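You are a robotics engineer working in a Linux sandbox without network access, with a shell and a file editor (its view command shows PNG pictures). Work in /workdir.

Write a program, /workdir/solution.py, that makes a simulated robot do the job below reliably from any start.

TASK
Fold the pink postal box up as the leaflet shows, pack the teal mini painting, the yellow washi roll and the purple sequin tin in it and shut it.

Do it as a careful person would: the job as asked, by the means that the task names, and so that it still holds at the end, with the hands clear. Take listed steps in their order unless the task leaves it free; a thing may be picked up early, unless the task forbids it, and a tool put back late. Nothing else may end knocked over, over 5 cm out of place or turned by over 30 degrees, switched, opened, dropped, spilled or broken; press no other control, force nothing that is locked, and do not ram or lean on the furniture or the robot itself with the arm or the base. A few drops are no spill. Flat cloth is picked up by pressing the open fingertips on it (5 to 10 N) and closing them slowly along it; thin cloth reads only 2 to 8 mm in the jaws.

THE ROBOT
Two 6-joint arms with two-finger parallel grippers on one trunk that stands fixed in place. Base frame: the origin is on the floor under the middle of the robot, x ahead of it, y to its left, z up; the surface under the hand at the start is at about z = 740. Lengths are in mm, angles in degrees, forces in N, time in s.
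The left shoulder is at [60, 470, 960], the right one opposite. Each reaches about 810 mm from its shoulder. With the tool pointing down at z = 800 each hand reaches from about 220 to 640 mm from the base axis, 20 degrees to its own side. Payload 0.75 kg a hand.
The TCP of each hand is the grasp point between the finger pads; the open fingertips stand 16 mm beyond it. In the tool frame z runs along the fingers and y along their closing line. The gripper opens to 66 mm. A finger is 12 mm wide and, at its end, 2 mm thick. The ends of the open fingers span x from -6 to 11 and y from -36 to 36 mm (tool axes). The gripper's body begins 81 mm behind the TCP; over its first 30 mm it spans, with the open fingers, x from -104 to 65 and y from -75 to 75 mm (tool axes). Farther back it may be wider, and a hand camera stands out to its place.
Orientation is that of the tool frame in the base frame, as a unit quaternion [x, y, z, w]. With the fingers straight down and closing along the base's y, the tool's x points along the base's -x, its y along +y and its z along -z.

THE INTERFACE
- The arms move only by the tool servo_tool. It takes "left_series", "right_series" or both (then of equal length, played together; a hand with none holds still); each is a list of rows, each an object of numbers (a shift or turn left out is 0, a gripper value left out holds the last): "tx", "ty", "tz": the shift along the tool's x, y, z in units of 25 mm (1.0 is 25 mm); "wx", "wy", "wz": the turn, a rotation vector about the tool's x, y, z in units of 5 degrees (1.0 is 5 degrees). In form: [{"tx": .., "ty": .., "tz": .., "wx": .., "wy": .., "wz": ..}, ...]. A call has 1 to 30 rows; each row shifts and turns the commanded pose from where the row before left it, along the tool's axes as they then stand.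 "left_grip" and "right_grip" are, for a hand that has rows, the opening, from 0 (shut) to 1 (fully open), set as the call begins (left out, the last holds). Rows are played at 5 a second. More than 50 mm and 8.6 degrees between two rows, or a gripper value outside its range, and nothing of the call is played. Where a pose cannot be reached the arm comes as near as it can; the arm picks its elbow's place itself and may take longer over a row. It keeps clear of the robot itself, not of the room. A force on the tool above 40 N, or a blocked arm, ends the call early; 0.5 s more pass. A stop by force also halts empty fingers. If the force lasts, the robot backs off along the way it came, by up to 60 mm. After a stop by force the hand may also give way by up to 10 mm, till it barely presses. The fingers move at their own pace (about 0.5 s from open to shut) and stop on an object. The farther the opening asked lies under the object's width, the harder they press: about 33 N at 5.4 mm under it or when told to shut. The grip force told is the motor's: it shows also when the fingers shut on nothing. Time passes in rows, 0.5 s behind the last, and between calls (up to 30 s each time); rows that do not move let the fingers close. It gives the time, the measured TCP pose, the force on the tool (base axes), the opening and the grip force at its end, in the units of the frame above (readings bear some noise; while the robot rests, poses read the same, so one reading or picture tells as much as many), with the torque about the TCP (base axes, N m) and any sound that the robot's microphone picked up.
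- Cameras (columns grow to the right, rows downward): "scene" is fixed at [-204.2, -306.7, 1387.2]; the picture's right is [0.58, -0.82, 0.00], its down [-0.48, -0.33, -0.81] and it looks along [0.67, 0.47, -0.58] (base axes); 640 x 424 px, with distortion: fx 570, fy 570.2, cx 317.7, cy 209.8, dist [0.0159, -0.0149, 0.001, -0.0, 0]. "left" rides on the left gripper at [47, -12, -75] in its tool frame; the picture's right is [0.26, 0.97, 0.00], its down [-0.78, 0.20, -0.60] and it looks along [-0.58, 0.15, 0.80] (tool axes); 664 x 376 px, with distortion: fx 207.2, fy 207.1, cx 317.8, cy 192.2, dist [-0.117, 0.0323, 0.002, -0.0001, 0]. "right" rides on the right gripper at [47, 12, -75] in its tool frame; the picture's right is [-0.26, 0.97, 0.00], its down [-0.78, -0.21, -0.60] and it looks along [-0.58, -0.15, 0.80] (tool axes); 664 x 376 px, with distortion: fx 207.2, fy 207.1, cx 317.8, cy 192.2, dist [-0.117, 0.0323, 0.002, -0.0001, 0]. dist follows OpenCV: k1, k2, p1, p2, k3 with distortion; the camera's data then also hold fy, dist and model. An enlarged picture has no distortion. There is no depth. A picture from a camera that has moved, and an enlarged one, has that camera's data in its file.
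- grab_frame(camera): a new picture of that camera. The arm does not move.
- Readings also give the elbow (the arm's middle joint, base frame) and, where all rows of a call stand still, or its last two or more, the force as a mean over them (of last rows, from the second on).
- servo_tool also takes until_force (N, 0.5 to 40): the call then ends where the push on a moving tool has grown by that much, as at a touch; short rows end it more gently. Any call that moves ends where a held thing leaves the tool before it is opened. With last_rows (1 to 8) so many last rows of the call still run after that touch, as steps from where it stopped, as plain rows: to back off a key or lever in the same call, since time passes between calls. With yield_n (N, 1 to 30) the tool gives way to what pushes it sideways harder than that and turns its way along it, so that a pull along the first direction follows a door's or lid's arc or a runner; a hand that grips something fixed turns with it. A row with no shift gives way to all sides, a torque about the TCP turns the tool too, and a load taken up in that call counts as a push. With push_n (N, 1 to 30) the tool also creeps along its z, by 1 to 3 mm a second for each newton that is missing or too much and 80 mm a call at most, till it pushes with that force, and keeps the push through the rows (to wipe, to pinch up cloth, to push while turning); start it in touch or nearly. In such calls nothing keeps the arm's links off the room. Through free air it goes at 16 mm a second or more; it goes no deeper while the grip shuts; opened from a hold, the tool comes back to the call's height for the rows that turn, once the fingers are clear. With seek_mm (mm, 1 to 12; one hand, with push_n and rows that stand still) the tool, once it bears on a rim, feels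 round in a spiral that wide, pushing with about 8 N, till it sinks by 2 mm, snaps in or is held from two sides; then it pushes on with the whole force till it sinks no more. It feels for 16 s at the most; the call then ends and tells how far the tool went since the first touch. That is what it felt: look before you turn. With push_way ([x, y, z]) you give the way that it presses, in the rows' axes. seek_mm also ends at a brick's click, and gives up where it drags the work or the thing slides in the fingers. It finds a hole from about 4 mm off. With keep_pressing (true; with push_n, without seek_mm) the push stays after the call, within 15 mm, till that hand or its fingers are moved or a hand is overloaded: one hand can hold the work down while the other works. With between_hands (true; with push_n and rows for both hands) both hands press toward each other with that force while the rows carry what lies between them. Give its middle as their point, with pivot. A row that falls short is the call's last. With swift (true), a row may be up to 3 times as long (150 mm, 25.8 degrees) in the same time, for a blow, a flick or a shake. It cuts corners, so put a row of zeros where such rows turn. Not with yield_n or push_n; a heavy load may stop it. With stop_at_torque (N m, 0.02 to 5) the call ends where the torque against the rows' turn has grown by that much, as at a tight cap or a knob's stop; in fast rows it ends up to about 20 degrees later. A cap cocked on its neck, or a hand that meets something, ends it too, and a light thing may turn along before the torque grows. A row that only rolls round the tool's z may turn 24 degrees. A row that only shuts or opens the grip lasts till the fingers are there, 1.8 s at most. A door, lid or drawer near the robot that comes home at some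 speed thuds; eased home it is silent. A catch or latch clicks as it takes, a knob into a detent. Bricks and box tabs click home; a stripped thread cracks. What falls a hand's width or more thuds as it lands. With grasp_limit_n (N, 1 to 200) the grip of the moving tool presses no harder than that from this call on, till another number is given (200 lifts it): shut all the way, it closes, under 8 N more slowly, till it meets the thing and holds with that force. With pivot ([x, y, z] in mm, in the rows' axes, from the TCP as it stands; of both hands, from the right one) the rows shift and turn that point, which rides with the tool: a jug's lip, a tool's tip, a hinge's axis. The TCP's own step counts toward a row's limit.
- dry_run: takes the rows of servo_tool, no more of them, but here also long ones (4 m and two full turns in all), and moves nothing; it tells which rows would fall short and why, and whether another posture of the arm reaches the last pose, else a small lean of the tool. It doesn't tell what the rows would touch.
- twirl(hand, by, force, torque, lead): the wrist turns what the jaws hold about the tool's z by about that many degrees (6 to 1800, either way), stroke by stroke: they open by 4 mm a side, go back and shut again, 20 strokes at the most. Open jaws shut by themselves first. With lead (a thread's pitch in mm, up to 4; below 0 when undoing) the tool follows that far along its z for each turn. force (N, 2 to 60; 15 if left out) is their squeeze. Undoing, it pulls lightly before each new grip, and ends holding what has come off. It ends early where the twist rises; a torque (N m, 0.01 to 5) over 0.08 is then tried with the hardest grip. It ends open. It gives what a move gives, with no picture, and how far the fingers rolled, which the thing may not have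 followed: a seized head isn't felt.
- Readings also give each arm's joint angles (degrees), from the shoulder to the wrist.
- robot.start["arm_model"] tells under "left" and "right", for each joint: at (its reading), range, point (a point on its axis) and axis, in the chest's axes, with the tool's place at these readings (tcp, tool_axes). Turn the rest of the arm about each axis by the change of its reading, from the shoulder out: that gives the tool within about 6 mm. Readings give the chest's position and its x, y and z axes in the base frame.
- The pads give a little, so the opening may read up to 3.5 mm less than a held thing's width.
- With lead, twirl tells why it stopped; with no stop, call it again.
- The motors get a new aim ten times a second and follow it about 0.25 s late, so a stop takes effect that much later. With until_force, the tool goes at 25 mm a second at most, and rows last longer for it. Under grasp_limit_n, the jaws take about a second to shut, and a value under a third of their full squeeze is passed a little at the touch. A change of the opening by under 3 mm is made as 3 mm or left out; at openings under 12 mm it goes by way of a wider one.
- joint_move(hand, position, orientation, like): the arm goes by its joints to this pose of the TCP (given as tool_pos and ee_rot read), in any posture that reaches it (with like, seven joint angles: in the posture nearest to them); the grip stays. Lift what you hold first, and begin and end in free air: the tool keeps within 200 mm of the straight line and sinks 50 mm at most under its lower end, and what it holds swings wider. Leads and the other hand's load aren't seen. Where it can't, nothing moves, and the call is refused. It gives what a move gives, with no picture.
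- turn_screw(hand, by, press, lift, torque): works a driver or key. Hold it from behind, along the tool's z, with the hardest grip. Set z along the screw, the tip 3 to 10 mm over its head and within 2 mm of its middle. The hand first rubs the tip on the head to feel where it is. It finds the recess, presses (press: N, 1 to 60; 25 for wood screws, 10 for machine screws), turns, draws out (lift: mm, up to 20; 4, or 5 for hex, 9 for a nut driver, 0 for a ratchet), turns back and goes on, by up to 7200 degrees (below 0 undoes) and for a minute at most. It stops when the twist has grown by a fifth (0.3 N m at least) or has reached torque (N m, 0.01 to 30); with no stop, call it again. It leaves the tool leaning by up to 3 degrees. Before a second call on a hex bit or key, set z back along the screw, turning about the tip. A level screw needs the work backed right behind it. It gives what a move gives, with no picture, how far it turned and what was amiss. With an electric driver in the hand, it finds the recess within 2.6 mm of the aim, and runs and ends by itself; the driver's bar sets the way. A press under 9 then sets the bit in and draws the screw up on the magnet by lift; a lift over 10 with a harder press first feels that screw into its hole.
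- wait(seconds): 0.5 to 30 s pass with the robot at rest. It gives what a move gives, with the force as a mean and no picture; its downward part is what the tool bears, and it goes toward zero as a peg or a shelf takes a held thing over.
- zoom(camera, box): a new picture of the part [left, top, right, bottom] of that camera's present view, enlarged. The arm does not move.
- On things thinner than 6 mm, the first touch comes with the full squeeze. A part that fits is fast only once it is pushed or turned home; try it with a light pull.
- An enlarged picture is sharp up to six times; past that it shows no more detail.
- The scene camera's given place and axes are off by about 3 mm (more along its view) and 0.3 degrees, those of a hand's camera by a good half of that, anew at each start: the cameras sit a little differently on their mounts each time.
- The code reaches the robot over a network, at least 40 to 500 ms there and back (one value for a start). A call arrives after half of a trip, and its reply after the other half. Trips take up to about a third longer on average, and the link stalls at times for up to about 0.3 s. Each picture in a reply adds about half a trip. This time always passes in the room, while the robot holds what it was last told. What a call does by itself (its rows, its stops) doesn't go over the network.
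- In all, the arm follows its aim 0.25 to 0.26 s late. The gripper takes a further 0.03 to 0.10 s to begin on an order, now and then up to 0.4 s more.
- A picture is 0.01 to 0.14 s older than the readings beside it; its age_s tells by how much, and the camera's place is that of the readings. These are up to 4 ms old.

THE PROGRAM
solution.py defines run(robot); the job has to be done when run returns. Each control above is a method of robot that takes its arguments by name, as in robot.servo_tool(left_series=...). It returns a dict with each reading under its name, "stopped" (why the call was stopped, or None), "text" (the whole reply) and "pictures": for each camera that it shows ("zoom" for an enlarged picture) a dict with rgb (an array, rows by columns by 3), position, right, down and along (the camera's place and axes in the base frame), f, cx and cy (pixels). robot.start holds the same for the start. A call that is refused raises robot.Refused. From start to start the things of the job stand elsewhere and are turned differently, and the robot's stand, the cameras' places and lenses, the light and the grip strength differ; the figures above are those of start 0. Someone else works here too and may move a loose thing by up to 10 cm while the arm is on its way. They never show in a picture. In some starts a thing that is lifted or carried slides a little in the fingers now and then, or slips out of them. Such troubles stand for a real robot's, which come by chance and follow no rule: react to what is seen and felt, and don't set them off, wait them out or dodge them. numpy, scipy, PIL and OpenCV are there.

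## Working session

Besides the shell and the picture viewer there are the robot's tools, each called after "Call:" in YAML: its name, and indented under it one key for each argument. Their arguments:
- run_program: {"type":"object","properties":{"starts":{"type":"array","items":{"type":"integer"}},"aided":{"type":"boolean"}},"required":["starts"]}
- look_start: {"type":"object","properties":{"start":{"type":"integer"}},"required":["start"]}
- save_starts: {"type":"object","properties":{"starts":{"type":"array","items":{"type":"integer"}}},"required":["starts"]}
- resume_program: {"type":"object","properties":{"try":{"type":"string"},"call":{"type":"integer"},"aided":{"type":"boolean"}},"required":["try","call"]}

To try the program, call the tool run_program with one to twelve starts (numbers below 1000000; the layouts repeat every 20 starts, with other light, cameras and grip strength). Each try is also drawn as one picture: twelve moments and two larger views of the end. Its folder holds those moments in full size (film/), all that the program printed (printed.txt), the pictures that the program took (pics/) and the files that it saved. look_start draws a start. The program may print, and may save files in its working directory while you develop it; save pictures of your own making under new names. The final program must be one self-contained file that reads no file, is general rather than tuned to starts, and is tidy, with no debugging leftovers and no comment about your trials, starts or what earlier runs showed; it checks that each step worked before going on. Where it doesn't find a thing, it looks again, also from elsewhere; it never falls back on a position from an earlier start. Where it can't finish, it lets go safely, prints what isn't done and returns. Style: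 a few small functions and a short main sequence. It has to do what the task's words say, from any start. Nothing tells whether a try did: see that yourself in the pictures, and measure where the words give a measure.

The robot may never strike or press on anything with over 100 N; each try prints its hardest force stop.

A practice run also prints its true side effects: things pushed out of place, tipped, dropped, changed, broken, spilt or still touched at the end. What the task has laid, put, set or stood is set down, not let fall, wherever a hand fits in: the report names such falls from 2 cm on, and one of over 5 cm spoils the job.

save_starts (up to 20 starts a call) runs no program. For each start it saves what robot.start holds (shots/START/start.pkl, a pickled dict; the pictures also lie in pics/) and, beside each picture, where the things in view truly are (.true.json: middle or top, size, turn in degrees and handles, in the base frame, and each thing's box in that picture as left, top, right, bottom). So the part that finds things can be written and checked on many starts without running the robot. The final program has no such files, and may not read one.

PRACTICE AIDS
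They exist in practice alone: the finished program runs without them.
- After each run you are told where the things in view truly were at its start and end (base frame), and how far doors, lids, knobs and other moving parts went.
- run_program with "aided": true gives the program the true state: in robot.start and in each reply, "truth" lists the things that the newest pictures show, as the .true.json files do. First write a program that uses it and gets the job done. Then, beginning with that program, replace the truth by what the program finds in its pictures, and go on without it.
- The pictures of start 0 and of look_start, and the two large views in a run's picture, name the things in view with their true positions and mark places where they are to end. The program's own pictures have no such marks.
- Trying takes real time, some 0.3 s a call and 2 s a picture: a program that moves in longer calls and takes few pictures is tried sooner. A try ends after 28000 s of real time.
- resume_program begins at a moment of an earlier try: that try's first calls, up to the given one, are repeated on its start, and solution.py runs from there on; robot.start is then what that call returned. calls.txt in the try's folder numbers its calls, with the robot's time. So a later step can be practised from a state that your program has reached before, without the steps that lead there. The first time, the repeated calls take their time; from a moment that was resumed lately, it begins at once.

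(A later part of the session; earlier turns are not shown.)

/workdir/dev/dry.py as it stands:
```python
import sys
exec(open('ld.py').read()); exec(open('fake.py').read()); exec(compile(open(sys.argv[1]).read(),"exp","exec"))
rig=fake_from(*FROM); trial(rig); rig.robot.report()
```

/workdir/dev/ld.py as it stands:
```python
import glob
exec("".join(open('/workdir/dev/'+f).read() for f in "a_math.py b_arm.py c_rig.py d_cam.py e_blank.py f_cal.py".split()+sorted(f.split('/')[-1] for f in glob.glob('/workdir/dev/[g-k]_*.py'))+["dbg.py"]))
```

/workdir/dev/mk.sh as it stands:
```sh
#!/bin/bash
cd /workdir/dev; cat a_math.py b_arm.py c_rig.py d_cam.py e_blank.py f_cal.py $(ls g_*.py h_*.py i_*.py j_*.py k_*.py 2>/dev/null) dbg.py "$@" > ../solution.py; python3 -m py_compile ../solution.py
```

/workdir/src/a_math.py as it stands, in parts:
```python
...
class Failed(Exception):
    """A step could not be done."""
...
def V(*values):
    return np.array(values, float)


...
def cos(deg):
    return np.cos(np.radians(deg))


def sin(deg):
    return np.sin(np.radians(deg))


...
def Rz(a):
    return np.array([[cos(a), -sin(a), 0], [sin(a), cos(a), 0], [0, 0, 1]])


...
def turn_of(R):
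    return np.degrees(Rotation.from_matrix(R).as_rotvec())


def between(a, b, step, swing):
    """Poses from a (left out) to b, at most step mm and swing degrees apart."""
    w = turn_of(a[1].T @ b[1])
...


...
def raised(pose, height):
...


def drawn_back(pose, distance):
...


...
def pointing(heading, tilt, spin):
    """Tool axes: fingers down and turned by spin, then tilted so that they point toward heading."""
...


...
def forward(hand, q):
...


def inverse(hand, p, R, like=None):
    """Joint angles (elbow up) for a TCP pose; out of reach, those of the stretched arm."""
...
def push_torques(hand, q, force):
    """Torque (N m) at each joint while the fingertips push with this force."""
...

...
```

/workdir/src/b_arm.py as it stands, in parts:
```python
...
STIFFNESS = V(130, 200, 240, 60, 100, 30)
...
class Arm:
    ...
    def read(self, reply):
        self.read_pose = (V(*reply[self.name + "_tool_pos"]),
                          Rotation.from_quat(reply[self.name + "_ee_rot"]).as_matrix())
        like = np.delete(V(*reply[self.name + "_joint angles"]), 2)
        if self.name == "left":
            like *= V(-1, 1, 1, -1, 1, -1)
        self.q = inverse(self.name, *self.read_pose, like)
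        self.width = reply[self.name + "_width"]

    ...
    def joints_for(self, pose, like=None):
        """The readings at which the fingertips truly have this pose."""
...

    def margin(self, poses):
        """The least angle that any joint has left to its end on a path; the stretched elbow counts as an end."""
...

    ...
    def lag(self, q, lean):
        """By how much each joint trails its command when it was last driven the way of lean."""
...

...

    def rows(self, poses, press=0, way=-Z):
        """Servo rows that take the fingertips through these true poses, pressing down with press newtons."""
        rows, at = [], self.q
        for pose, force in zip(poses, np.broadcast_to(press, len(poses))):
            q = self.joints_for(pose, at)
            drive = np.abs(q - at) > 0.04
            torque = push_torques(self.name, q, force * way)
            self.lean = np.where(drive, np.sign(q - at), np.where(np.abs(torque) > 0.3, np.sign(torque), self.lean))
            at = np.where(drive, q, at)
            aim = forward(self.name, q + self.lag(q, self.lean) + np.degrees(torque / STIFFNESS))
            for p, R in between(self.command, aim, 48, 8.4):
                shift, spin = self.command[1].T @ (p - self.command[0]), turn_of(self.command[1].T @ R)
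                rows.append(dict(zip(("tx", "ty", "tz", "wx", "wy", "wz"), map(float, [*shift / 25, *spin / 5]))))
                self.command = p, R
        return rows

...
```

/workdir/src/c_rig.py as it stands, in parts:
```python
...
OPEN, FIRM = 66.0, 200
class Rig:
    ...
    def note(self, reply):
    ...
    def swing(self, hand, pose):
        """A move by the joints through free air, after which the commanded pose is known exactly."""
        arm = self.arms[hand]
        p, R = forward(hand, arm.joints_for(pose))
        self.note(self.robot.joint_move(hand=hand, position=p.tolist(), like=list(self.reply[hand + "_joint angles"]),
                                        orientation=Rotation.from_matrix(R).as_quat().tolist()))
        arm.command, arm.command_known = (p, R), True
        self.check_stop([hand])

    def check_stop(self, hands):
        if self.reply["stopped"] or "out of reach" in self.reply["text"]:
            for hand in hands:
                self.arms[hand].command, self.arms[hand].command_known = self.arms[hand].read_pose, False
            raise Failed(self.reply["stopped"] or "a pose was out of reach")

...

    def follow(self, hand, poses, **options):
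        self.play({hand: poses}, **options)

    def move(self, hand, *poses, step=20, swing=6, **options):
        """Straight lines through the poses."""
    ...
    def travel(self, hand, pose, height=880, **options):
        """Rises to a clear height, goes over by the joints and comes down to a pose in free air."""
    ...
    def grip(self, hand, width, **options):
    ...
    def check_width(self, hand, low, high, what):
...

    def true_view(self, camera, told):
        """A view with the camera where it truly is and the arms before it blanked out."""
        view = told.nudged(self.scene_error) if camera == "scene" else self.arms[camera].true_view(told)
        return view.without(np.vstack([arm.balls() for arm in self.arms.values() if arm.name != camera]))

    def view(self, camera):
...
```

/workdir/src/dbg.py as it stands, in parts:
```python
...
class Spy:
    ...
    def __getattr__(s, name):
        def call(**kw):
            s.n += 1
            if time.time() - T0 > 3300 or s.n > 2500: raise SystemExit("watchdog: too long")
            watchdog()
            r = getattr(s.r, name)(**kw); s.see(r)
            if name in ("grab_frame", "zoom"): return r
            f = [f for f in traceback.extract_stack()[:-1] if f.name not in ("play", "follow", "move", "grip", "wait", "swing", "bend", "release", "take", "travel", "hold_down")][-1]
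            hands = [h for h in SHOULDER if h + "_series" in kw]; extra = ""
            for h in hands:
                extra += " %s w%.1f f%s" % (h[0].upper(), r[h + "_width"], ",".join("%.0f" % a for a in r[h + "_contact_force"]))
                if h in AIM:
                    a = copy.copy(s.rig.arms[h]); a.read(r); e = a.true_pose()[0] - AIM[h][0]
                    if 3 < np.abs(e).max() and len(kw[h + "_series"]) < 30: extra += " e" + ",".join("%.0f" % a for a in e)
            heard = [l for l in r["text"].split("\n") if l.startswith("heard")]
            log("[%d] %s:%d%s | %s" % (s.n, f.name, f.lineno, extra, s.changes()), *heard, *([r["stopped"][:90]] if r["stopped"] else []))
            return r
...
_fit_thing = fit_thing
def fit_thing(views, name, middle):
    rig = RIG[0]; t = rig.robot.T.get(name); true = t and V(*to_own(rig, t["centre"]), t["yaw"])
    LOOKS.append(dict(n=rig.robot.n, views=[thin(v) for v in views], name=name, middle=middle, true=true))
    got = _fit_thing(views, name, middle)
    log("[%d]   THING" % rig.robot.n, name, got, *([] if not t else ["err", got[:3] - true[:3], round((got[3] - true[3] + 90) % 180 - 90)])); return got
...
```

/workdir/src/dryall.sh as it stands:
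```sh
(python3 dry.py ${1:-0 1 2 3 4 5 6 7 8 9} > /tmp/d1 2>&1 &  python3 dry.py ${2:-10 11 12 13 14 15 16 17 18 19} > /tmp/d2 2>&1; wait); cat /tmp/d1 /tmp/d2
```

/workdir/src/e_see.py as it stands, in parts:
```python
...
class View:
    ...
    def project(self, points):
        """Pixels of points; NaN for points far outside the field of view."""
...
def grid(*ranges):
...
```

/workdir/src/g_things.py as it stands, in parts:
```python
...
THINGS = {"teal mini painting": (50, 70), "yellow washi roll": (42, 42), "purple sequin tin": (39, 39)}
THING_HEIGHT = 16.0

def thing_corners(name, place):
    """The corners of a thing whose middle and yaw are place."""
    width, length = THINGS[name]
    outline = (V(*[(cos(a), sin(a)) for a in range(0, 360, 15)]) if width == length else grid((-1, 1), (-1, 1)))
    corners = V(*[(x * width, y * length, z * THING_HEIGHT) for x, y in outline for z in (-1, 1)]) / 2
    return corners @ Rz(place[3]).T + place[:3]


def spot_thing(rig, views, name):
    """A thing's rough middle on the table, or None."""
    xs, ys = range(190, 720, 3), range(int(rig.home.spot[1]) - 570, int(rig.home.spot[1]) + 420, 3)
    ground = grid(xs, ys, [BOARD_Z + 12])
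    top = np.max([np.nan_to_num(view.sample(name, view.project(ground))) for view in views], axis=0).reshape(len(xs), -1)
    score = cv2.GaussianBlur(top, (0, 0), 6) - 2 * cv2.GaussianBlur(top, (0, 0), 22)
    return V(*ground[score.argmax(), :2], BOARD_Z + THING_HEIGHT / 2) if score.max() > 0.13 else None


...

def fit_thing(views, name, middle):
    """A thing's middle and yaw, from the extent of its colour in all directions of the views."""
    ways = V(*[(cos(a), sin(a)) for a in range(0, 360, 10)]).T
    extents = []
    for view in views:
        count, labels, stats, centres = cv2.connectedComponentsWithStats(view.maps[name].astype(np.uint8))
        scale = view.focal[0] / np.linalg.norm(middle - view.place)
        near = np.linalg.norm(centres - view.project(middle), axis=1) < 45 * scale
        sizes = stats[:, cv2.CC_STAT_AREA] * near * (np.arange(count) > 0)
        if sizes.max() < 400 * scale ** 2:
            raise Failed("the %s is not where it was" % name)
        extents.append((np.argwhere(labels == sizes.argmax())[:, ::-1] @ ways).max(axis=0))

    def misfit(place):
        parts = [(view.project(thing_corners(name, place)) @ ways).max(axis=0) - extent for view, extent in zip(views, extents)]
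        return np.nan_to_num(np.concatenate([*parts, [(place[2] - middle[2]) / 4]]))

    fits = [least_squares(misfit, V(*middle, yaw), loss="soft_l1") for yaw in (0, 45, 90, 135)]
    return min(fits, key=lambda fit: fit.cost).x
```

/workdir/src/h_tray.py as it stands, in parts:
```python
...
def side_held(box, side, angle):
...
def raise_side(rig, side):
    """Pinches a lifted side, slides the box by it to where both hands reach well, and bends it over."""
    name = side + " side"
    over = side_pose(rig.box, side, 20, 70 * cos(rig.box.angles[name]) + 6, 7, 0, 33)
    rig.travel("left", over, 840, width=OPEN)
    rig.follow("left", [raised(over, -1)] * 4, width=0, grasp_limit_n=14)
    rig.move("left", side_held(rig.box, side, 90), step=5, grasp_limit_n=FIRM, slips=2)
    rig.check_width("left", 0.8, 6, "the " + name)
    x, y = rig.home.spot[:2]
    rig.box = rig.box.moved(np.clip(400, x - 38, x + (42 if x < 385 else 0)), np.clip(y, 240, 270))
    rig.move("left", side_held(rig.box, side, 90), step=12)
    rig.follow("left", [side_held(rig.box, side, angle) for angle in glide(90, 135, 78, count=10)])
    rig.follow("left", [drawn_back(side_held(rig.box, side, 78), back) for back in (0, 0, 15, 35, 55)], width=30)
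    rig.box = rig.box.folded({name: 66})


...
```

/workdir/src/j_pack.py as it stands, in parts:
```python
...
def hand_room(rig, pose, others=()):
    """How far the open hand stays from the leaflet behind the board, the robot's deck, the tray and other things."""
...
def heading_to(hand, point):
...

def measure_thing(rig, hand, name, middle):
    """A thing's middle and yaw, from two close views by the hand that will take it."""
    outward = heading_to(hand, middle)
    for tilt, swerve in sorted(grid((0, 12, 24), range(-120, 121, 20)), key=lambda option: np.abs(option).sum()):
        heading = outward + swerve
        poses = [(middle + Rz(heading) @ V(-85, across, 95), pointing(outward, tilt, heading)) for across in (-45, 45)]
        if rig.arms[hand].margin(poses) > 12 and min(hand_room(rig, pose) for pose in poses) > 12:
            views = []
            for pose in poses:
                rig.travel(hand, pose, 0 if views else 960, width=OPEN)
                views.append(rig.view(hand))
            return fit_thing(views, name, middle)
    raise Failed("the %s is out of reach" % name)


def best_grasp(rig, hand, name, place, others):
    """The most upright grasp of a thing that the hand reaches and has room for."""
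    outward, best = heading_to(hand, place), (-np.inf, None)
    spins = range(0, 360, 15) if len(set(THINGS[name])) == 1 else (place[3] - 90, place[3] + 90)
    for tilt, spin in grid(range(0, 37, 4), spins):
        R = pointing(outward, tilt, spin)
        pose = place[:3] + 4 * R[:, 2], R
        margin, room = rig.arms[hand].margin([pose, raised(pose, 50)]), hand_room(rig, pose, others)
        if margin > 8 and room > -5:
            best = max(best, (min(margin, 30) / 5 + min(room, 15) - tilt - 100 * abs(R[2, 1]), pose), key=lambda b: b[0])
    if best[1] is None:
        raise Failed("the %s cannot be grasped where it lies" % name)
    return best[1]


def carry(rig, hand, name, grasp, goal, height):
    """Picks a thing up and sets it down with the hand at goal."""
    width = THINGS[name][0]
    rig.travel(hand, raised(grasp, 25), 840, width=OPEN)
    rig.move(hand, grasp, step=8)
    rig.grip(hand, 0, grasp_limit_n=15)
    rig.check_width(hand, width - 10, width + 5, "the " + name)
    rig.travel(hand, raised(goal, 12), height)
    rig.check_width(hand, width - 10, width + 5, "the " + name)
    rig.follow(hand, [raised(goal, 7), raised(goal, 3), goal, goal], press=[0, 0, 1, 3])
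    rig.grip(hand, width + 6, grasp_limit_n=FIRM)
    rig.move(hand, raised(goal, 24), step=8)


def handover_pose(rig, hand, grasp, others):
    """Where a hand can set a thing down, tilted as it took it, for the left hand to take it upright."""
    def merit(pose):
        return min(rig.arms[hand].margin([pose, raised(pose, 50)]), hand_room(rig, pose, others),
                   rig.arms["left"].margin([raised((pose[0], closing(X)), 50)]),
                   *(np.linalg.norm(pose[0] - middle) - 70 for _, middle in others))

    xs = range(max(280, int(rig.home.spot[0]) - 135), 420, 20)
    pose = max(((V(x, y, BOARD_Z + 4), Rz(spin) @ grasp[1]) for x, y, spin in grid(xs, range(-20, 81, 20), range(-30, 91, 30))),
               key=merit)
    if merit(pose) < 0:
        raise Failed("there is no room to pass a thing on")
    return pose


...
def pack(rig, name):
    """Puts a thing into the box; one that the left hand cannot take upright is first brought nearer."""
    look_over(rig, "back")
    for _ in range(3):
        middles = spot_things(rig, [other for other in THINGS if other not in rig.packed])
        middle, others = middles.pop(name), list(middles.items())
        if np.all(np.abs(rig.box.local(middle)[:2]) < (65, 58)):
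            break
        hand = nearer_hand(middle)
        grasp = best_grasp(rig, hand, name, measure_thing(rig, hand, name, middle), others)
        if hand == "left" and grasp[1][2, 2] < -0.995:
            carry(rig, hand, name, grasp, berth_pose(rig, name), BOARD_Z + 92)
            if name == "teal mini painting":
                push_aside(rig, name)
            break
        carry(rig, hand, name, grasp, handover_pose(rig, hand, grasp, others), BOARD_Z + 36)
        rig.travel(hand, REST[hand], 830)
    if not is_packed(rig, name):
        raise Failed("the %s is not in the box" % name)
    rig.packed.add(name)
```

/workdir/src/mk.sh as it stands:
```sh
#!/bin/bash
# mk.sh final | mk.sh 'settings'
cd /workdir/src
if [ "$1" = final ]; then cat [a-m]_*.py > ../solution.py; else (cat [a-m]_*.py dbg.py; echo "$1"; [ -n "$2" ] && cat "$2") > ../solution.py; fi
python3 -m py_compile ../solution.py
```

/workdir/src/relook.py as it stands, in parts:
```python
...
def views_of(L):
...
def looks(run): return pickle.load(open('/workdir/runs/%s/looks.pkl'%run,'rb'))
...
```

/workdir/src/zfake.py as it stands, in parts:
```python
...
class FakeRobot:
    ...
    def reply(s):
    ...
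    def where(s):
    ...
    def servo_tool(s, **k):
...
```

View /tmp/a.png

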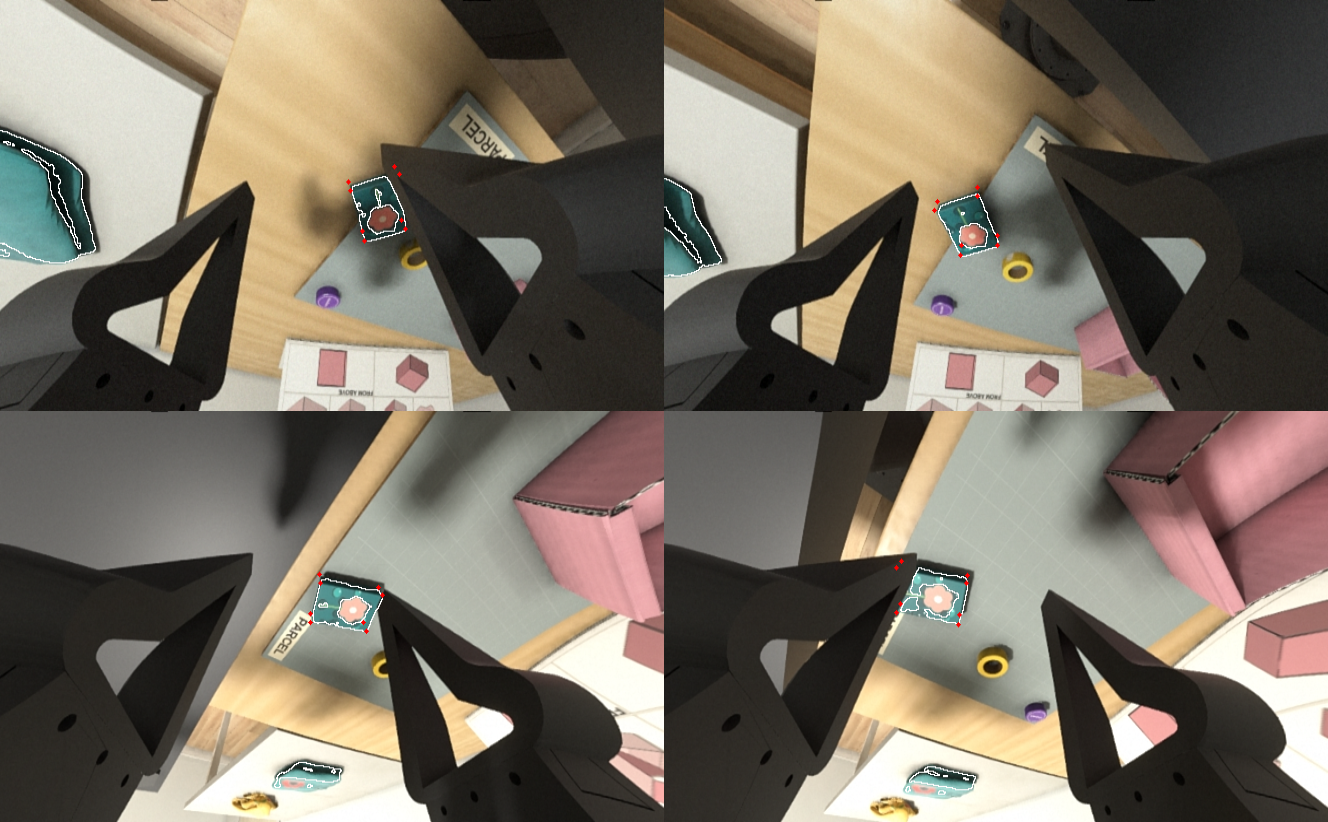

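```bash
cd /workdir/src && python3 - <<'E'
s=open('b_arm.py').read()
a=s.index("    def rows(self, poses"); b=s.index("    def true_view(")
s=s[:a]+'''    def commands(self, poses, press=0, way=-Z):
        """The commands that take the fingertips through these true poses, pressing down with press newtons."""
        aims, at = [], self.q
        for pose, force in zip(poses, np.broadcast_to(press, len(poses))):
            q = self.joints_for(pose, at)
            drive = np.abs(q - at) > 0.04
            torque = push_torques(self.name, q, force * way)
            self.lean = np.where(drive, np.sign(q - at), np.where(np.abs(torque) > 0.3, np.sign(torque), self.lean))
            at = np.where(drive, q, at)
            aims.append(forward(self.name, q + self.lag(q, self.lean) + np.degrees(torque / STIFFNESS)))
        return [aim for a, b in zip([self.command] + aims, aims) for aim in between(a, b, 48, 8.4)]

    def row_toward(self, aim):
        p, R = between(self.command, aim, 49, 8.5)[0]
        shift, spin = self.command[1].T @ (p - self.command[0]), turn_of(self.command[1].T @ R)
        self.command = p, R
        return dict(zip(("tx", "ty", "tz", "wx", "wy", "wz"), map(float, [*shift / 25, *spin / 5])))

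    def halted(self):
        """After a stop the robot itself sets the command, to about the one that holds the arm where it is."""
        self.command, self.command_known = forward(self.name, self.q + self.lag(self.q, np.zeros(6))), False

'''+s[b:]
s=s.replace('''        self.read_pose = (V(*reply[self.name + "_tool_pos"]),
                          Rotation.from_quat(reply[self.name + "_ee_rot"]).as_matrix())
''','''        p, R = V(*reply[self.name + "_tool_pos"]), Rotation.from_quat(reply[self.name + "_ee_rot"]).as_matrix()
''').replace("inverse(self.name, *self.read_pose, like)","inverse(self.name, p, R, like)")
open('b_arm.py','w').write(s)

s=open('c_rig.py').read()
a=s.index("    def check_stop("); b=s.index("    def follow(")
s=s[:a]+'''    def check_stop(self):
        if self.reply["stopped"] or "out of reach" in self.reply["text"]:
            for arm in self.arms.values():
                arm.halted()
            raise Failed(self.reply["stopped"] or "a pose was out of reach")

    def play(self, paths, press=0, way=-Z, width=None, slips=0, **options):
        """Runs the hands through their lists of poses together; the jaws may lose their load slips times."""
        grips = {} if width is None else {hand + "_grip": float(min(1, width / OPEN)) for hand in paths}
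        aims = {hand: self.arms[hand].commands(poses, press, way) for hand, poses in paths.items()}
        done, count = 0, max(map(len, aims.values()))
        while done < count:
            rows, held = range(done, min(done + 30, count)), {hand: [arm.command] for hand, arm in self.arms.items()}
            series = {hand + "_series": [self.arms[hand].row_toward(a[:row + 1][-1]) for row in rows] for hand, a in aims.items()}
            self.note(self.robot.servo_tool(**series, **grips, **options))
            try:
                self.check_stop()
                done += len(rows)
            except Failed as stop:
                if "left the tool" not in str(stop) or not slips:
                    raise
                done += min(int(re.search(r"\\d+", "%s 30" % stop).group()), len(rows)) - 1
                aims, slips, options = {**held, **aims}, slips - 1, {}

'''+s[b:]
s=s.replace("self.check_stop([hand])","self.check_stop()")
open('c_rig.py','w').write(s)

s=open('g_things.py').read()
a=s.index("def thing_corners("); b=s.index("def spot_thing(")
s=s[:a]+'''def is_round(name):
    return len(set(THINGS[name])) == 1


def coloured_corners(name, place):
    """The corners of the coloured part of a thing whose middle and yaw are place; of the painting, its face."""
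    corners = (V(*[(cos(a), sin(a), z) for a, z in grid(range(0, 360, 15), (-1, 1))]) if is_round(name)
               else grid((-1, 1), (-1, 1), [1]))
    return corners * V(*THINGS[name], THING_HEIGHT) / 2 @ Rz(place[3]).T + place[:3]


'''+s[b:]
a=s.index("def fit_thing(")
s=s[:a]+'''def fit_thing(view, name, middle):
    """A thing's middle and yaw, from the extent of its colour in all directions of a close view."""
    ways = V(*[(cos(a), sin(a)) for a in range(0, 360, 10)]).T
    mask = cv2.morphologyEx(view.maps[name].astype(np.uint8), cv2.MORPH_CLOSE, np.ones((9, 9)))
    count, labels, stats, centres = cv2.connectedComponentsWithStats(cv2.morphologyEx(mask, cv2.MORPH_OPEN, np.ones((3, 3))))
    rays = view.rays(np.nan_to_num(centres))
    reach = (middle[2] - view.place[2]) / rays[:, 2]
    spots = view.place + reach[:, None] * rays
    near = (np.linalg.norm(spots - middle, axis=1) < 70) & (np.arange(count) > 0)
    areas = near * stats[:, cv2.CC_STAT_AREA] * (reach / view.focal[0]) ** 2
    if areas.max() < 500:
        raise Failed("the %s is not where it was" % name)
    extent = (np.argwhere(labels == areas.argmax())[:, ::-1] @ ways).max(axis=0) + 0.5

    def misfit(place):
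        outline = (view.project(coloured_corners(name, place)) @ ways).max(axis=0)
        return np.nan_to_num(np.r_[outline - extent, [(place[2] - middle[2]) / 4] * 8], nan=99)

    fits = [least_squares(misfit, V(*spots[areas.argmax()], yaw), loss="soft_l1") for yaw in (0, 45, 90, 135)]
    return min(fits, key=lambda fit: fit.cost).x
'''
open('g_things.py','w').write(s)

s=open('j_pack.py').read()
a=s.index("def measure_thing("); b=s.index("def best_grasp(")
s=s[:a]+'''def measure_thing(rig, hand, name, middle):
    """A thing's middle and yaw, from a view by the hand that will take it."""
    outward = heading_to(hand, middle)
    for tilt, swerve in sorted(grid((0, 12, 24, 36), range(-120, 121, 20)), key=lambda option: np.abs(option).sum()):
        pose = drawn_back((middle, pointing(outward, tilt, outward + swerve)), 110)
        if rig.arms[hand].margin([pose]) > 12 and hand_room(rig, pose) > 12:
            rig.travel(hand, pose, 920, width=OPEN)
            return fit_thing(rig.view(hand), name, middle)
    raise Failed("the %s is out of reach" % name)


'''+s[b:]
s=s.replace("if len(set(THINGS[name])) == 1 else","if is_round(name) else")
a=s.index("def carry("); b=s.index("def handover_pose(")
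s=s[:a]+'''def aim_at(rig, hand, name, middle, others):
    """Hovers over a thing till two views in a row agree on where it lies; returns the grasp."""
    place = measure_thing(rig, hand, name, middle)
    for _ in range(3):
        grasp = best_grasp(rig, hand, name, place, others)
        rig.travel(hand, drawn_back(grasp, 60), 830)
        before, place = place, fit_thing(rig.view(hand), name, V(*place[:2], middle[2]))
        shift, spin = place[:3] - before[:3], 0 if is_round(name) else (place[3] - before[3] + 90) % 180 - 90
        if np.linalg.norm(shift) < 12 and abs(spin) < 10:
            return grasp[0] + shift, Rz(spin) @ grasp[1]
    raise Failed("the %s does not lie still" % name)


def carry(rig, hand, name, grasp, goal, height):
    """Picks a thing up and sets it down with the hand at goal."""
    width = THINGS[name][0]
    rig.move(hand, drawn_back(grasp, 25), grasp, step=10)
    rig.grip(hand, 0, grasp_limit_n=15)
    rig.check_width(hand, width - 10, width + 5, "the " + name)
    rig.travel(hand, raised(goal, 12), height)
    rig.check_width(hand, width - 10, width + 5, "the " + name)
    rig.follow(hand, [raised(goal, 7), raised(goal, 3), goal, goal], press=[0, 0, 1, 3])
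    rig.grip(hand, width + 6, grasp_limit_n=FIRM)
    rig.move(hand, raised(goal, 24), step=8)


'''+s[b:]
s=s.replace("grasp = best_grasp(rig, hand, name, measure_thing(rig, hand, name, middle), others)","grasp = aim_at(rig, hand, name, middle, others)")
open('j_pack.py','w').write(s)

s=open('h_tray.py').read()
s=s.replace('''    rig.move("left", side_held(rig.box, side, 90), step=5, grasp_limit_n=FIRM, slips=2)
''','''    rig.move("left", side_held(rig.box, side, 90), step=4, slips=3)
    rig.grip("left", 0, grasp_limit_n=FIRM)
''')
open('h_tray.py','w').write(s)

s=open('dbg.py').read()
s=s.replace("def fit_thing(views, name, middle):\n","def fit_thing(view, name, middle):\n    views = [view]\n").replace("_fit_thing(views, name, middle)","_fit_thing(view, name, middle)")
s=s.replace('[r["stopped"][:90]]','[r["stopped"][:70]]')
open('dbg.py','w').write(s)
E
grep -n "fit_thing\|measure_thing\|read_pose" *.py; cat zfake.py | head -70; python3 - <<'E'
exec(open('/workdir/src/relook.py').read())
for L in looks("073_start8"):
    if "name" in L:
        for v in views_of(L): print(fit_thing(v,L["name"],L["middle"]),L["true"])
E
```

```text
dbg.py:83:_fit_thing = fit_thing
dbg.py:84:def fit_thing(view, name, middle):
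dbg.py:88:    got = _fit_thing(view, name, middle)
dry.py:10:def fit_thing(views,name,middle): return W[name].copy()
g_things.py:47:def fit_thing(view, name, middle):
j_pack.py:30:def measure_thing(rig, hand, name, middle):
j_pack.py:37:            return fit_thing(rig.view(hand), name, middle)
j_pack.py:58:    place = measure_thing(rig, hand, name, middle)
j_pack.py:62:        before, place = place, fit_thing(rig.view(hand), name, V(*place[:2], middle[2]))
"""Offline kinematic stand-in for the robot: joint limits, table, trunk and hand-to-hand clearance."""
import sys, traceback
from scipy.spatial import cKDTree
def cuboid(xr, yr, dr, n=10):
    g = np.array(np.meshgrid(*[np.linspace(a, b, max(2, int(abs(b - a) / n) + 1)) for a, b in (xr, yr, dr)], indexing="ij")).reshape(3, -1).T
    on = np.any([(g[:, i] == r[0]) | (g[:, i] == r[1]) for i, r in enumerate((xr, yr, dr))], axis=0)
    return g[on] * V(1, 1, -1)
BODY = np.vstack([cuboid((-30, 30), (-76, 76), (88, 118)), cuboid((30, 64), (-30, 30), (88, 108)), cuboid((-114, -40), (-30, 30), (112, 155)), cuboid((-33, 33), (-33, 33), (118, 250))])
def hand_cloud(w):
    f = [(x, s * (w / 2 + o), -d) for d in np.arange(0, 88, 6.0) for x in (max(-26, -6 - d * .32), 0, min(26, 9 + d * .28)) for o in (0, min(28, 2 + d * .42)) for s in (1, -1)]
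    return np.vstack([f, BODY])
def arm_cloud(h, q, w):
    e, wr, p, R = links(h, q); c = hand_cloud(w) @ R.T + p + TIP * R[:, 2]
    d = unit(wr - e); a = unit(np.cross(d, Z)); b = np.cross(d, a)
    return np.vstack([c, [e + t * (wr - e) + 38 * (cos(k) * a + sin(k) * b) for t in np.linspace(0, 1, 16) for k in range(0, 360, 45)]])
class FakeRobot:
    Refused = RuntimeError
    def __init__(s, q=None):
        s.q = q or {h: inverse(h, *REST[h]) for h in SHOULDER}; s.w = dict.fromkeys(SHOULDER, 66.0); s.n = 0; s.cmd = {h: forward(h, s.q[h]) for h in SHOULDER}; s.start = s.reply(); s.log = {}; s.t = 0; s.shut = 2.0
    def reply(s):
        r = {"stopped": None, "text": "heard: click, click"}
        for h in SHOULDER:
            p, R = forward(h, s.q[h]); q = s.q[h] * (V(-1, 1, 1, -1, 1, -1) if h == "left" else 1)
            r.update({h + "_tool_pos": p, h + "_ee_rot": Rotation.from_matrix(R).as_quat(), h + "_joint angles": np.insert(q, 2, 0), h + "_width": s.w[h], h + "_contact_force": [0, 0, 0], h + "_grip_force": 0})
        return r
    def where(s):
        f = [f for f in traceback.extract_stack()[:-2] if f.name not in ("play", "follow", "bend", "take", "release", "hold_down", "move", "travel", "grip", "servo_tool", "joint_move", "<module>", "work", "check", "settle", "call")]
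        return "/".join("%s:%d" % (x.name, x.lineno) for x in f[-1:])
    def check(s, before):
        c = {h: arm_cloud(h, s.q[h], s.w[h]) for h in SHOULDER}
        v = {"hands": cKDTree(c["left"]).query(c["right"], distance_upper_bound=60)[0].min() - 12}
        for h in SHOULDER:
            if np.allclose(before[h], s.q[h]): continue
            m = np.r_[s.q[h] - JOINT_LOW, JOINT_HIGH - s.q[h], s.q[h][2] - 14]
            v["%s j%d" % (h, [1, 2, 3, 4, 5, 6, 1, 2, 3, 4, 5, 6, 3][m.argmin()])] = m.min() - 8
            v[h + " table"] = c[h][60:, 2].min() - 750
            v[h + " jump"] = 30 - np.abs(s.q[h] - before[h]).max()
            v[h + " deck"] = np.maximum(c[h][:, 0] - 185, c[h][:, 2] - 835).min() - 10
            v[h + " leaflet"] = (s.home[0] + 180 + 0.6 * (c[h][:, 2] - 740) - c[h][:, 0]).min(); v[h + " wall"] = s.home[1] + 600 - c[h][:, 1].max()
        bad = {k: x for k, x in v.items() if x < 0}
        if bad:
            at = s.where()
            for k, x in bad.items(): s.log[at, k] = min(x, s.log.get((at, k), 0))
    def servo_tool(s, **k):
        s.n += 1
        for h in SHOULDER:
            if h + "_grip" in k: s.w[h] = max({7: 64, 15: 42}.get(k.get("grasp_limit_n"), 2), 66 * k[h + "_grip"])
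        n = max(len(k.get(h + "_series", [])) for h in SHOULDER); s.t += n / 5 + .9
        for i in range(n):
            before = dict(s.q)
            for h in SHOULDER:
                if h + "_series" in k:
                    r = k[h + "_series"][i]; p, R = s.cmd[h]
                    s.cmd[h] = p + R @ V(*[25 * r.get(a, 0) for a in ("tx", "ty", "tz")]), R @ turn([5 * r.get(a, 0) for a in ("wx", "wy", "wz")])
                    s.q[h] = inverse(h, *s.cmd[h], s.q[h])
            if i % 2 == (n - 1) % 2: s.check(before)
        return s.reply()
    def joint_move(s, hand, position, orientation, like=None):
        s.cmd[hand] = V(*position), Rotation.from_quat(orientation).as_matrix(); s.q[hand] = inverse(hand, *s.cmd[hand]); return s.reply()
    def wait(s, seconds): s.t += seconds; return s.reply()
    def report(s):
        for (at, k), x in s.log.items(): print("   !", at, k, round(x))
        print("   calls", s.n, "time %.0f" % s.t)
[ 360.6 -155.8  751.5  -33.4] [ 356.3 -157.4  756.   -39. ]
[ 355.  -157.3  755.3  138.2] [ 356.3 -157.4  756.   -39. ]
[266.5 -23.1 754.6 112.1] [268.2 -25.5 756.  -67. ]
[272.1 -29.8 745.  112.3] [268.2 -25.5 756.  -67. ]
```

```bash
cd /workdir/src && bash dryall.sh "8" "2" 2>&1 | tail -20 && ./mk.sh 'TRIES=1'
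```

```text
8 [405. 254.   0.] ears [400. 254.] roll [395.  65.] Rt t0/0>280,-20 Lt t0/0>378,224 Ry t0/0>280,-20 Ly t0/0>390,251 Rp t0/0>280,-20 Lp t0/0>438,223
     fold_back:56 left jump -16; fold_wing:70 left deck -3 | t 835
2 [464. 196.   0.] ears [426. 240.] roll [395.  65.] Rt t12/-11>329,0 Lt t0/0>378,224 Ly t36/2>329,0 Ly t0/0>390,251 Rp t0/0>329,-20 Lp t0/0>438,223
     fold_back:56 left jump -16; fold_wing:70 left deck -3 | t 847
```

Call:
run_program:
  starts: [6,17,8,2]
  aided: true

```text
start 6: the program ran to its end; ended at 201 s after 91 calls; force stops 0; side effects: order box right side is still touched; picture: runs/074_start6/film.png
truly, at the start (base frame, mm): pink postal box middle [456.0, 88.0, 749.0], turned 0.0 degrees; teal mini painting middle [528.0, -248.0, 756.0], turned -18.0 degrees; pink postal box inside top [456.0, 90.0, 751.0], turned 0.0 degrees; yellow washi roll middle [607.0, -195.0, 756.0], turned 98.0 degrees; purple sequin tin middle [344.0, -131.0, 756.0], turned -107.0 degrees; pink postal box inner wall middle [455.0, -90.0, 749.0], turned to 0.0 degrees (shut 90.0, open 0.0); pink postal box left side middle [349.0, 89.0, 749.0], turned to -0.0 degrees (shut 90.0, open 0.0); pink postal box left front ear middle [349.0, -4.0, 749.0], turned to -0.0 degrees (shut 90.0, open 0.0); pink postal box wall top middle [455.0, -52.0, 749.0], turned to 0.0 degrees (shut 90.0, open 0.0); pink postal box left back ear middle [350.0, 181.0, 749.0], turned to 0.0 degrees (shut 90.0, open 0.0); pink postal box front wall middle [455.0, -14.0, 749.0], turned to -0.0 degrees (shut 90.0, open 0.0); parcel project board middle [441.0, 95.0, 744.0], turned -90.0 degrees; pink postal box back wall middle [456.0, 190.0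, 749.0], turned to -0.0 degrees (shut 90.0, open 0.0); pink postal box left lid wing middle [365.0, 290.0, 749.0], turned to 0.0 degrees (shut 90.0, open 0.0); pink postal box right front ear middle [562.0, -5.0, 749.0], turned to -0.0 degrees (shut 90.0, open 0.0); pink postal box lid middle [457.0, 286.0, 749.0], turned to -0.0 degrees (shut 90.0, open 0.0)
truly, at the end (base frame, mm): pink postal box middle [376.0, 242.0, 749.0], turned -1.0 degrees; teal mini painting middle [528.0, -248.0, 756.0], turned -18.0 degrees; pink postal box inside top [376.0, 243.0, 751.0], turned -1.0 degrees; yellow washi roll middle [607.0, -195.0, 756.0], turned 98.0 degrees; purple sequin tin middle [345.0, -131.0, 756.0], turned -107.0 degrees; pink postal box right side middle [466.0, 240.0, 779.0], turned to 58.2 degrees (shut 90.0, open 0.0); pink postal box right back ear middle [467.0, 333.0, 779.0], turned to 1.0 degrees (shut 90.0, open 0.0); pink postal box right front ear middle [463.0, 147.0, 779.0], turned to 0.4 degrees (shut 90.0, open 0.0); pink postal box back wall middle [378.0, 343.0, 749.0], turned to 0.0 degrees (shut 90.0, open 0.0); pink postal box front wall middle [373.0, 140.0, 749.0], turned to -0.0 degrees (shut 90.0, open 0.0); parcel project board middle [441.0, 95.0, 744.0], turned -90.0 degrees; pink postal box right lid wing middle [472.0, 441.0, 750.0], turned to 0.2 degrees (shut 90.0, open 0.0); pink postal box left side middle [288.0, 244.0, 781.0], turned to 62.1 degrees (shut 90.0, open 0.0); pink postal box wall top middle [373.0, 102.0, 749.0], turned to 0.0 degrees (shut 90.0, open 0.0); pink postal box left back ear middle [290.0, 336.0, 780.0], turned to 0.2 degrees (shut 90.0, open 0.0); pink postal box lid middle [380.0, 440.0, 749.0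], turned to -0.0 degrees (shut 90.0, open 0.0)
truly, parts that move: pink postal box inner wall turns from 90 (shut) to 0 (open) degrees: 0 at the start, 0 to 0 on the way, 0 at the end; pink postal box left side turns from 90 (shut) to 0 (open) degrees: -0 at the start, -0 to 86.9 on the way, 62.1 at the end; pink postal box left front ear turns from 90 (shut) to 0 (open) degrees: -0 at the start, -0.1 to -0 on the way, -0.1 at the end; pink postal box wall top turns from 90 (shut) to 0 (open) degrees: 0 at the start, 0 to 0 on the way, 0 at the end; pink postal box left back ear turns from 90 (shut) to 0 (open) degrees: 0 at the start, -1.6 to 2.1 on the way, 0.2 at the end; pink postal box front wall turns from 90 (shut) to 0 (open) degrees: -0 at the start, -0.2 to 1.4 on the way, -0 at the end; pink postal box back wall turns from 90 (shut) to 0 (open) degrees: -0 at the start, -3.3 to 0.1 on the way, 0 at the end; pink postal box left lid wing turns from 90 (shut) to 0 (open) degrees: 0 at the start, 0 to 0.1 on the way, 0.1 at the end
FAILED [88] step 1 start_sides:1373/start_side:900/raise_side:882 the far side is not in the left hand
steps 0:0 1:43 END call 91 real 188 s

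start 17: the program ran to its end; ended at 529 s after 196 calls; force stops 0; side effects: order box inner is still touched; order box right side is still touched; picture: runs/074_start17/film.png
truly, at the start (base frame, mm): pink postal box middle [350.0, 184.0, 749.0], turned 0.0 degrees; teal mini painting middle [435.0, -219.0, 756.0], turned -100.0 degrees; pink postal box inside top [350.0, 185.0, 751.0], turned 0.0 degrees; yellow washi roll middle [511.0, -120.0, 753.0], turned -16.0 degrees; purple sequin tin middle [309.0, -106.0, 756.0], turned -25.0 degrees; parcel project board middle [335.0, 190.0, 744.0], turned -90.0 degrees; pink postal box front wall middle [349.0, 82.0, 749.0], turned to -0.0 degrees (shut 90.0, open 0.0); pink postal box left side middle [243.0, 185.0, 749.0], turned to -0.0 degrees (shut 90.0, open 0.0); pink postal box left front ear middle [243.0, 92.0, 749.0], turned to -0.0 degrees (shut 90.0, open 0.0); pink postal box wall top middle [349.0, 43.0, 749.0], turned to 0.0 degrees (shut 90.0, open 0.0); pink postal box back wall middle [351.0, 285.0, 749.0], turned to -0.0 degrees (shut 90.0, open 0.0); pink postal box right side middle [457.0, 183.0, 749.0], turned to -0.0 degrees (shut 90.0, open 0.0); pink postal box left back ear middle [244.0, 277.0, 749.0], turned to 0.0 degrees (shut 90.0, open 0.0); pink postal box right front ear middle [456.0, 90.0, 749.0], turned to -0.0 degrees (shut 90.0, open 0.0); pink postal box inner wall middle [348.0, 6.0, 749.0], turned to 0.0 degrees (shut 90.0, open 0.0); pink postal box right back ear middle [457.0, 276.0, 749.0], turned to 0.0 degrees (shut 90.0, open 0.0)
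truly, at the end (base frame, mm): pink postal box middle [396.0, 71.0, 749.0], turned -1.0 degrees; teal mini painting middle [435.0, -219.0, 756.0], turned -100.0 degrees; pink postal box inside top [396.0, 73.0, 751.0], turned -1.0 degrees; yellow washi roll middle [511.0, -120.0, 753.0], turned -16.0 degrees; purple sequin tin middle [309.0, -106.0, 756.0], turned -25.0 degrees; pink postal box inner wall middle [395.0, 16.0, 787.0], turned to 95.6 degrees (shut 90.0, open 0.0); pink postal box front wall middle [394.0, 4.0, 785.0], turned to 89.3 degrees (shut 90.0, open 0.0); pink postal box wall top middle [394.0, 7.0, 820.0], turned to 75.7 degrees (shut 90.0, open 0.0); pink postal box left front ear middle [351.0, 9.0, 785.0], turned to 89.6 degrees (shut 90.0, open 0.0); pink postal box right side middle [468.0, 70.0, 785.0], turned to 88.2 degrees (shut 90.0, open 0.0); pink postal box right back ear middle [440.0, 135.0, 785.0], turned to 87.0 degrees (shut 90.0, open 0.0); pink postal box left side middle [323.0, 73.0, 785.0], turned to 88.4 degrees (shut 90.0, open 0.0); pink postal box back wall middle [398.0, 173.0, 749.0], turned to 0.0 degrees (shut 90.0, open 0.0); pink postal box left back ear middle [354.0, 135.0, 785.0], turned to 90.4 degrees (shut 90.0, open 0.0); parcel project board middle [335.0, 190.0, 744.0], turned -90.0 degrees; pink postal box right lid wing middle [492.0, 270.0, 750.0], turned to 1.0 degrees (shut 90.0, open 0.0)
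truly, parts that move: pink postal box front wall turns from 90 (shut) to 0 (open) degrees: -0 at the start, -2.1 to 90.5 on the way, 89.3 at the end; pink postal box left side turns from 90 (shut) to 0 (open) degrees: -0 at the start, -0 to 146.7 on the way, 88.4 at the end; pink postal box left front ear turns from 90 (shut) to 0 (open) degrees: -0 at the start, -23.6 to 149.5 on the way, 89.6 at the end; pink postal box wall top turns from 90 (shut) to 0 (open) degrees: 0 at the start, -0.1 to 76.5 on the way, 75.7 at the end; pink postal box back wall turns from 90 (shut) to 0 (open) degrees: -0 at the start, -3.4 to 0.6 on the way, 0 at the end; pink postal box right side turns from 90 (shut) to 0 (open) degrees: -0 at the start, -0 to 142.4 on the way, 88.2 at the end; pink postal box left back ear turns from 90 (shut) to 0 (open) degrees: 0 at the start, -23.8 to 158.5 on the way, 90.4 at the end; pink postal box right front ear turns from 90 (shut) to 0 (open) degrees: -0 at the start, -12.3 to 149.7 on the way, 89.7 at the end
FAILED [193] step 8 roll_front:1065/look:678/fit_box:1468/fit_box:672/fit_rim:635 the box was not found in the pictures
steps 0:0 1:43 2:91 3:106 4:118 5:128 6:139 7:149 8:161 END call 196 real 547 s

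start 8: the program ran to its end; ended at 136 s after 65 calls; force stops 0; side effects: order box left side is still touched; picture: runs/074_start8/film.png
truly, at the start (base frame, mm): pink postal box middle [405.0, 254.0, 749.0], turned 0.0 degrees; teal mini painting middle [356.0, -155.0, 756.0], turned -39.0 degrees; pink postal box inside top [405.0, 256.0, 751.0], turned 0.0 degrees; yellow washi roll middle [383.0, -64.0, 756.0], turned -38.0 degrees; purple sequin tin middle [522.0, -116.0, 756.0], turned -164.0 degrees; pink postal box left side middle [299.0, 254.0, 749.0], turned to -0.0 degrees (shut 90.0, open 0.0); parcel project board middle [390.0, 261.0, 744.0], turned -90.0 degrees; pink postal box left front ear middle [300.0, 161.0, 749.0], turned to -0.0 degrees (shut 90.0, open 0.0); pink postal box front wall middle [406.0, 153.0, 749.0], turned to -0.0 degrees (shut 90.0, open 0.0); pink postal box wall top middle [406.0, 114.0, 749.0], turned to 0.0 degrees (shut 90.0, open 0.0); pink postal box inner wall middle [407.0, 76.0, 749.0], turned to 0.0 degrees (shut 90.0, open 0.0); pink postal box left back ear middle [298.0, 346.0, 749.0], turned to 0.0 degrees (shut 90.0, open 0.0); pink postal box back wall middle [405.0, 356.0, 749.0], turned to -0.0 degrees (shut 90.0, open 0.0); pink postal box right side middle [512.0, 255.0, 749.0], turned to -0.0 degrees (shut 90.0, open 0.0); pink postal box right front ear middle [513.0, 163.0, 749.0], turned to -0.0 degrees (shut 90.0, open 0.0); pink postal box right back ear middle [511.0, 348.0, 749.0], turned to 0.0 degrees (shut 90.0, open 0.0)
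truly, at the end (base frame, mm): pink postal box middle [457.0, 256.0, 749.0], turned 1.0 degrees; teal mini painting middle [356.0, -155.0, 756.0], turned -39.0 degrees; pink postal box inside top [457.0, 258.0, 751.0], turned 1.0 degrees; yellow washi roll middle [383.0, -64.0, 756.0], turned -38.0 degrees; purple sequin tin middle [522.0, -116.0, 756.0], turned -164.0 degrees; pink postal box left side middle [370.0, 255.0, 781.0], turned to 62.7 degrees (shut 90.0, open 0.0); parcel project board middle [390.0, 261.0, 744.0], turned -90.0 degrees; pink postal box left back ear middle [369.0, 347.0, 781.0], turned to 0.5 degrees (shut 90.0, open 0.0); pink postal box left front ear middle [371.0, 162.0, 781.0], turned to -0.1 degrees (shut 90.0, open 0.0); pink postal box back wall middle [456.0, 358.0, 749.0], turned to 0.0 degrees (shut 90.0, open 0.0); pink postal box front wall middle [459.0, 154.0, 750.0], turned to 0.1 degrees (shut 90.0, open 0.0); pink postal box wall top middle [460.0, 116.0, 750.0], turned to 0.0 degrees (shut 90.0, open 0.0); pink postal box lid middle [454.0, 454.0, 749.0], turned to -0.0 degrees (shut 90.0, open 0.0); pink postal box right side middle [564.0, 258.0, 750.0], turned to 1.1 degrees (shut 90.0, open 0.0); pink postal box right back ear middle [562.0, 351.0, 750.0], turned to 0.0 degrees (shut 90.0, open 0.0); pink postal box inner wall middle [460.0, 78.0, 750.0], turned to -0.0 degrees (shut 90.0, open 0.0)
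truly, parts that move: pink postal box left side turns from 90 (shut) to 0 (open) degrees: -0 at the start, -0 to 62.7 on the way, 62.7 at the end; pink postal box left front ear turns from 90 (shut) to 0 (open) degrees: -0 at the start, -0.1 to -0 on the way, -0.1 at the end; pink postal box front wall turns from 90 (shut) to 0 (open) degrees: -0 at the start, -0 to 0.7 on the way, 0.1 at the end; pink postal box wall top turns from 90 (shut) to 0 (open) degrees: 0 at the start, -0.1 to 0 on the way, 0 at the end; pink postal box inner wall turns from 90 (shut) to 0 (open) degrees: 0 at the start, 0 to 0 on the way, -0 at the end; pink postal box left back ear turns from 90 (shut) to 0 (open) degrees: 0 at the start, -1.9 to 0.9 on the way, 0.5 at the end; pink postal box back wall turns from 90 (shut) to 0 (open) degrees: -0 at the start, -1.6 to -0 on the way, 0 at the end; pink postal box right side turns from 90 (shut) to 0 (open) degrees: -0 at the start, -0 to 1.6 on the way, 1.1 at the end
FAILED [62] step 1 start_sides:1373/start_side:900/raise_side:882 the near side is not in the left hand
steps 0:0 1:41 END call 65 real 111 s

start 2: the program ran to its end; ended at 133 s after 66 calls; force stops 0; side effects: order box left side is still touched; picture: runs/074_start2/film.png
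truly, at the start (base frame, mm): pink postal box middle [464.0, 196.0, 749.0], turned 0.0 degrees; teal mini painting middle [567.0, -118.0, 756.0], turned -128.0 degrees; pink postal box inside top [464.0, 198.0, 751.0], turned 0.0 degrees; yellow washi roll middle [578.0, 19.0, 756.0], turned -15.0 degrees; purple sequin tin middle [459.0, -77.0, 756.0], turned -126.0 degrees; pink postal box left side middle [357.0, 196.0, 749.0], turned to -0.0 degrees (shut 90.0, open 0.0); pink postal box left back ear middle [357.0, 288.0, 749.0], turned to 0.0 degrees (shut 90.0, open 0.0); parcel project board middle [449.0, 203.0, 744.0], turned -90.0 degrees; pink postal box left front ear middle [358.0, 103.0, 749.0], turned to -0.0 degrees (shut 90.0, open 0.0); pink postal box back wall middle [463.0, 298.0, 749.0], turned to -0.0 degrees (shut 90.0, open 0.0); pink postal box front wall middle [464.0, 94.0, 749.0], turned to -0.0 degrees (shut 90.0, open 0.0); pink postal box inner wall middle [464.0, 18.0, 749.0], turned to 0.0 degrees (shut 90.0, open 0.0); pink postal box wall top middle [464.0, 56.0, 749.0], turned to 0.0 degrees (shut 90.0, open 0.0); pink postal box left lid wing middle [371.0, 397.0, 749.0], turned to 0.0 degrees (shut 90.0, open 0.0); pink postal box right side middle [570.0, 196.0, 749.0], turned to -0.0 degrees (shut 90.0, open 0.0); pink postal box lid middle [463.0, 394.0, 749.0], turned to -0.0 degrees (shut 90.0, open 0.0)
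truly, at the end (base frame, mm): pink postal box middle [509.0, 196.0, 749.0], turned -1.0 degrees; teal mini painting middle [567.0, -118.0, 756.0], turned -128.0 degrees; pink postal box inside top [510.0, 198.0, 751.0], turned -1.0 degrees; yellow washi roll middle [598.0, 17.0, 756.0], turned -18.0 degrees; purple sequin tin middle [459.0, -77.0, 756.0], turned -126.0 degrees; pink postal box left side middle [419.0, 197.0, 779.0], turned to 57.2 degrees (shut 90.0, open 0.0); parcel project board middle [449.0, 203.0, 744.0], turned -90.0 degrees; pink postal box left back ear middle [420.0, 290.0, 779.0], turned to 0.7 degrees (shut 90.0, open 0.0); pink postal box left front ear middle [418.0, 104.0, 779.0], turned to -0.0 degrees (shut 90.0, open 0.0); pink postal box back wall middle [511.0, 298.0, 749.0], turned to 0.0 degrees (shut 90.0, open 0.0); pink postal box front wall middle [508.0, 94.0, 749.0], turned to 0.0 degrees (shut 90.0, open 0.0); pink postal box left lid wing middle [420.0, 398.0, 749.0], turned to 0.0 degrees (shut 90.0, open 0.0); pink postal box wall top middle [508.0, 56.0, 749.0], turned to -0.0 degrees (shut 90.0, open 0.0); pink postal box lid middle [511.0, 394.0, 749.0], turned to -0.0 degrees (shut 90.0, open 0.0); pink postal box right side middle [616.0, 195.0, 750.0], turned to 0.8 degrees (shut 90.0, open 0.0); pink postal box inner wall middle [508.0, 18.0, 750.0], turned to 0.0 degrees (shut 90.0, open 0.0)
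truly, parts that move: pink postal box left side turns from 90 (shut) to 0 (open) degrees: -0 at the start, -0.1 to 57.2 on the way, 57.2 at the end; pink postal box left back ear turns from 90 (shut) to 0 (open) degrees: 0 at the start, -2.4 to 0.7 on the way, 0.7 at the end; pink postal box left front ear turns from 90 (shut) to 0 (open) degrees: -0 at the start, -0 to -0 on the way, -0 at the end; pink postal box back wall turns from 90 (shut) to 0 (open) degrees: -0 at the start, -3.2 to -0 on the way, 0 at the end; pink postal box front wall turns from 90 (shut) to 0 (open) degrees: -0 at the start, -0 to 1.1 on the way, 0 at the end; pink postal box inner wall turns from 90 (shut) to 0 (open) degrees: 0 at the start, 0 to 0 on the way, 0 at the end; pink postal box wall top turns from 90 (shut) to 0 (open) degrees: 0 at the start, 0 to 0 on the way, -0 at the end; pink postal box left lid wing turns from 90 (shut) to 0 (open) degrees: 0 at the start, 0 to 0 on the way, 0 at the end
FAILED [63] step 1 start_sides:1373/start_side:900/raise_side:882 the near side is not in the left hand
steps 0:0 1:42 END call 66 real 107 s
```

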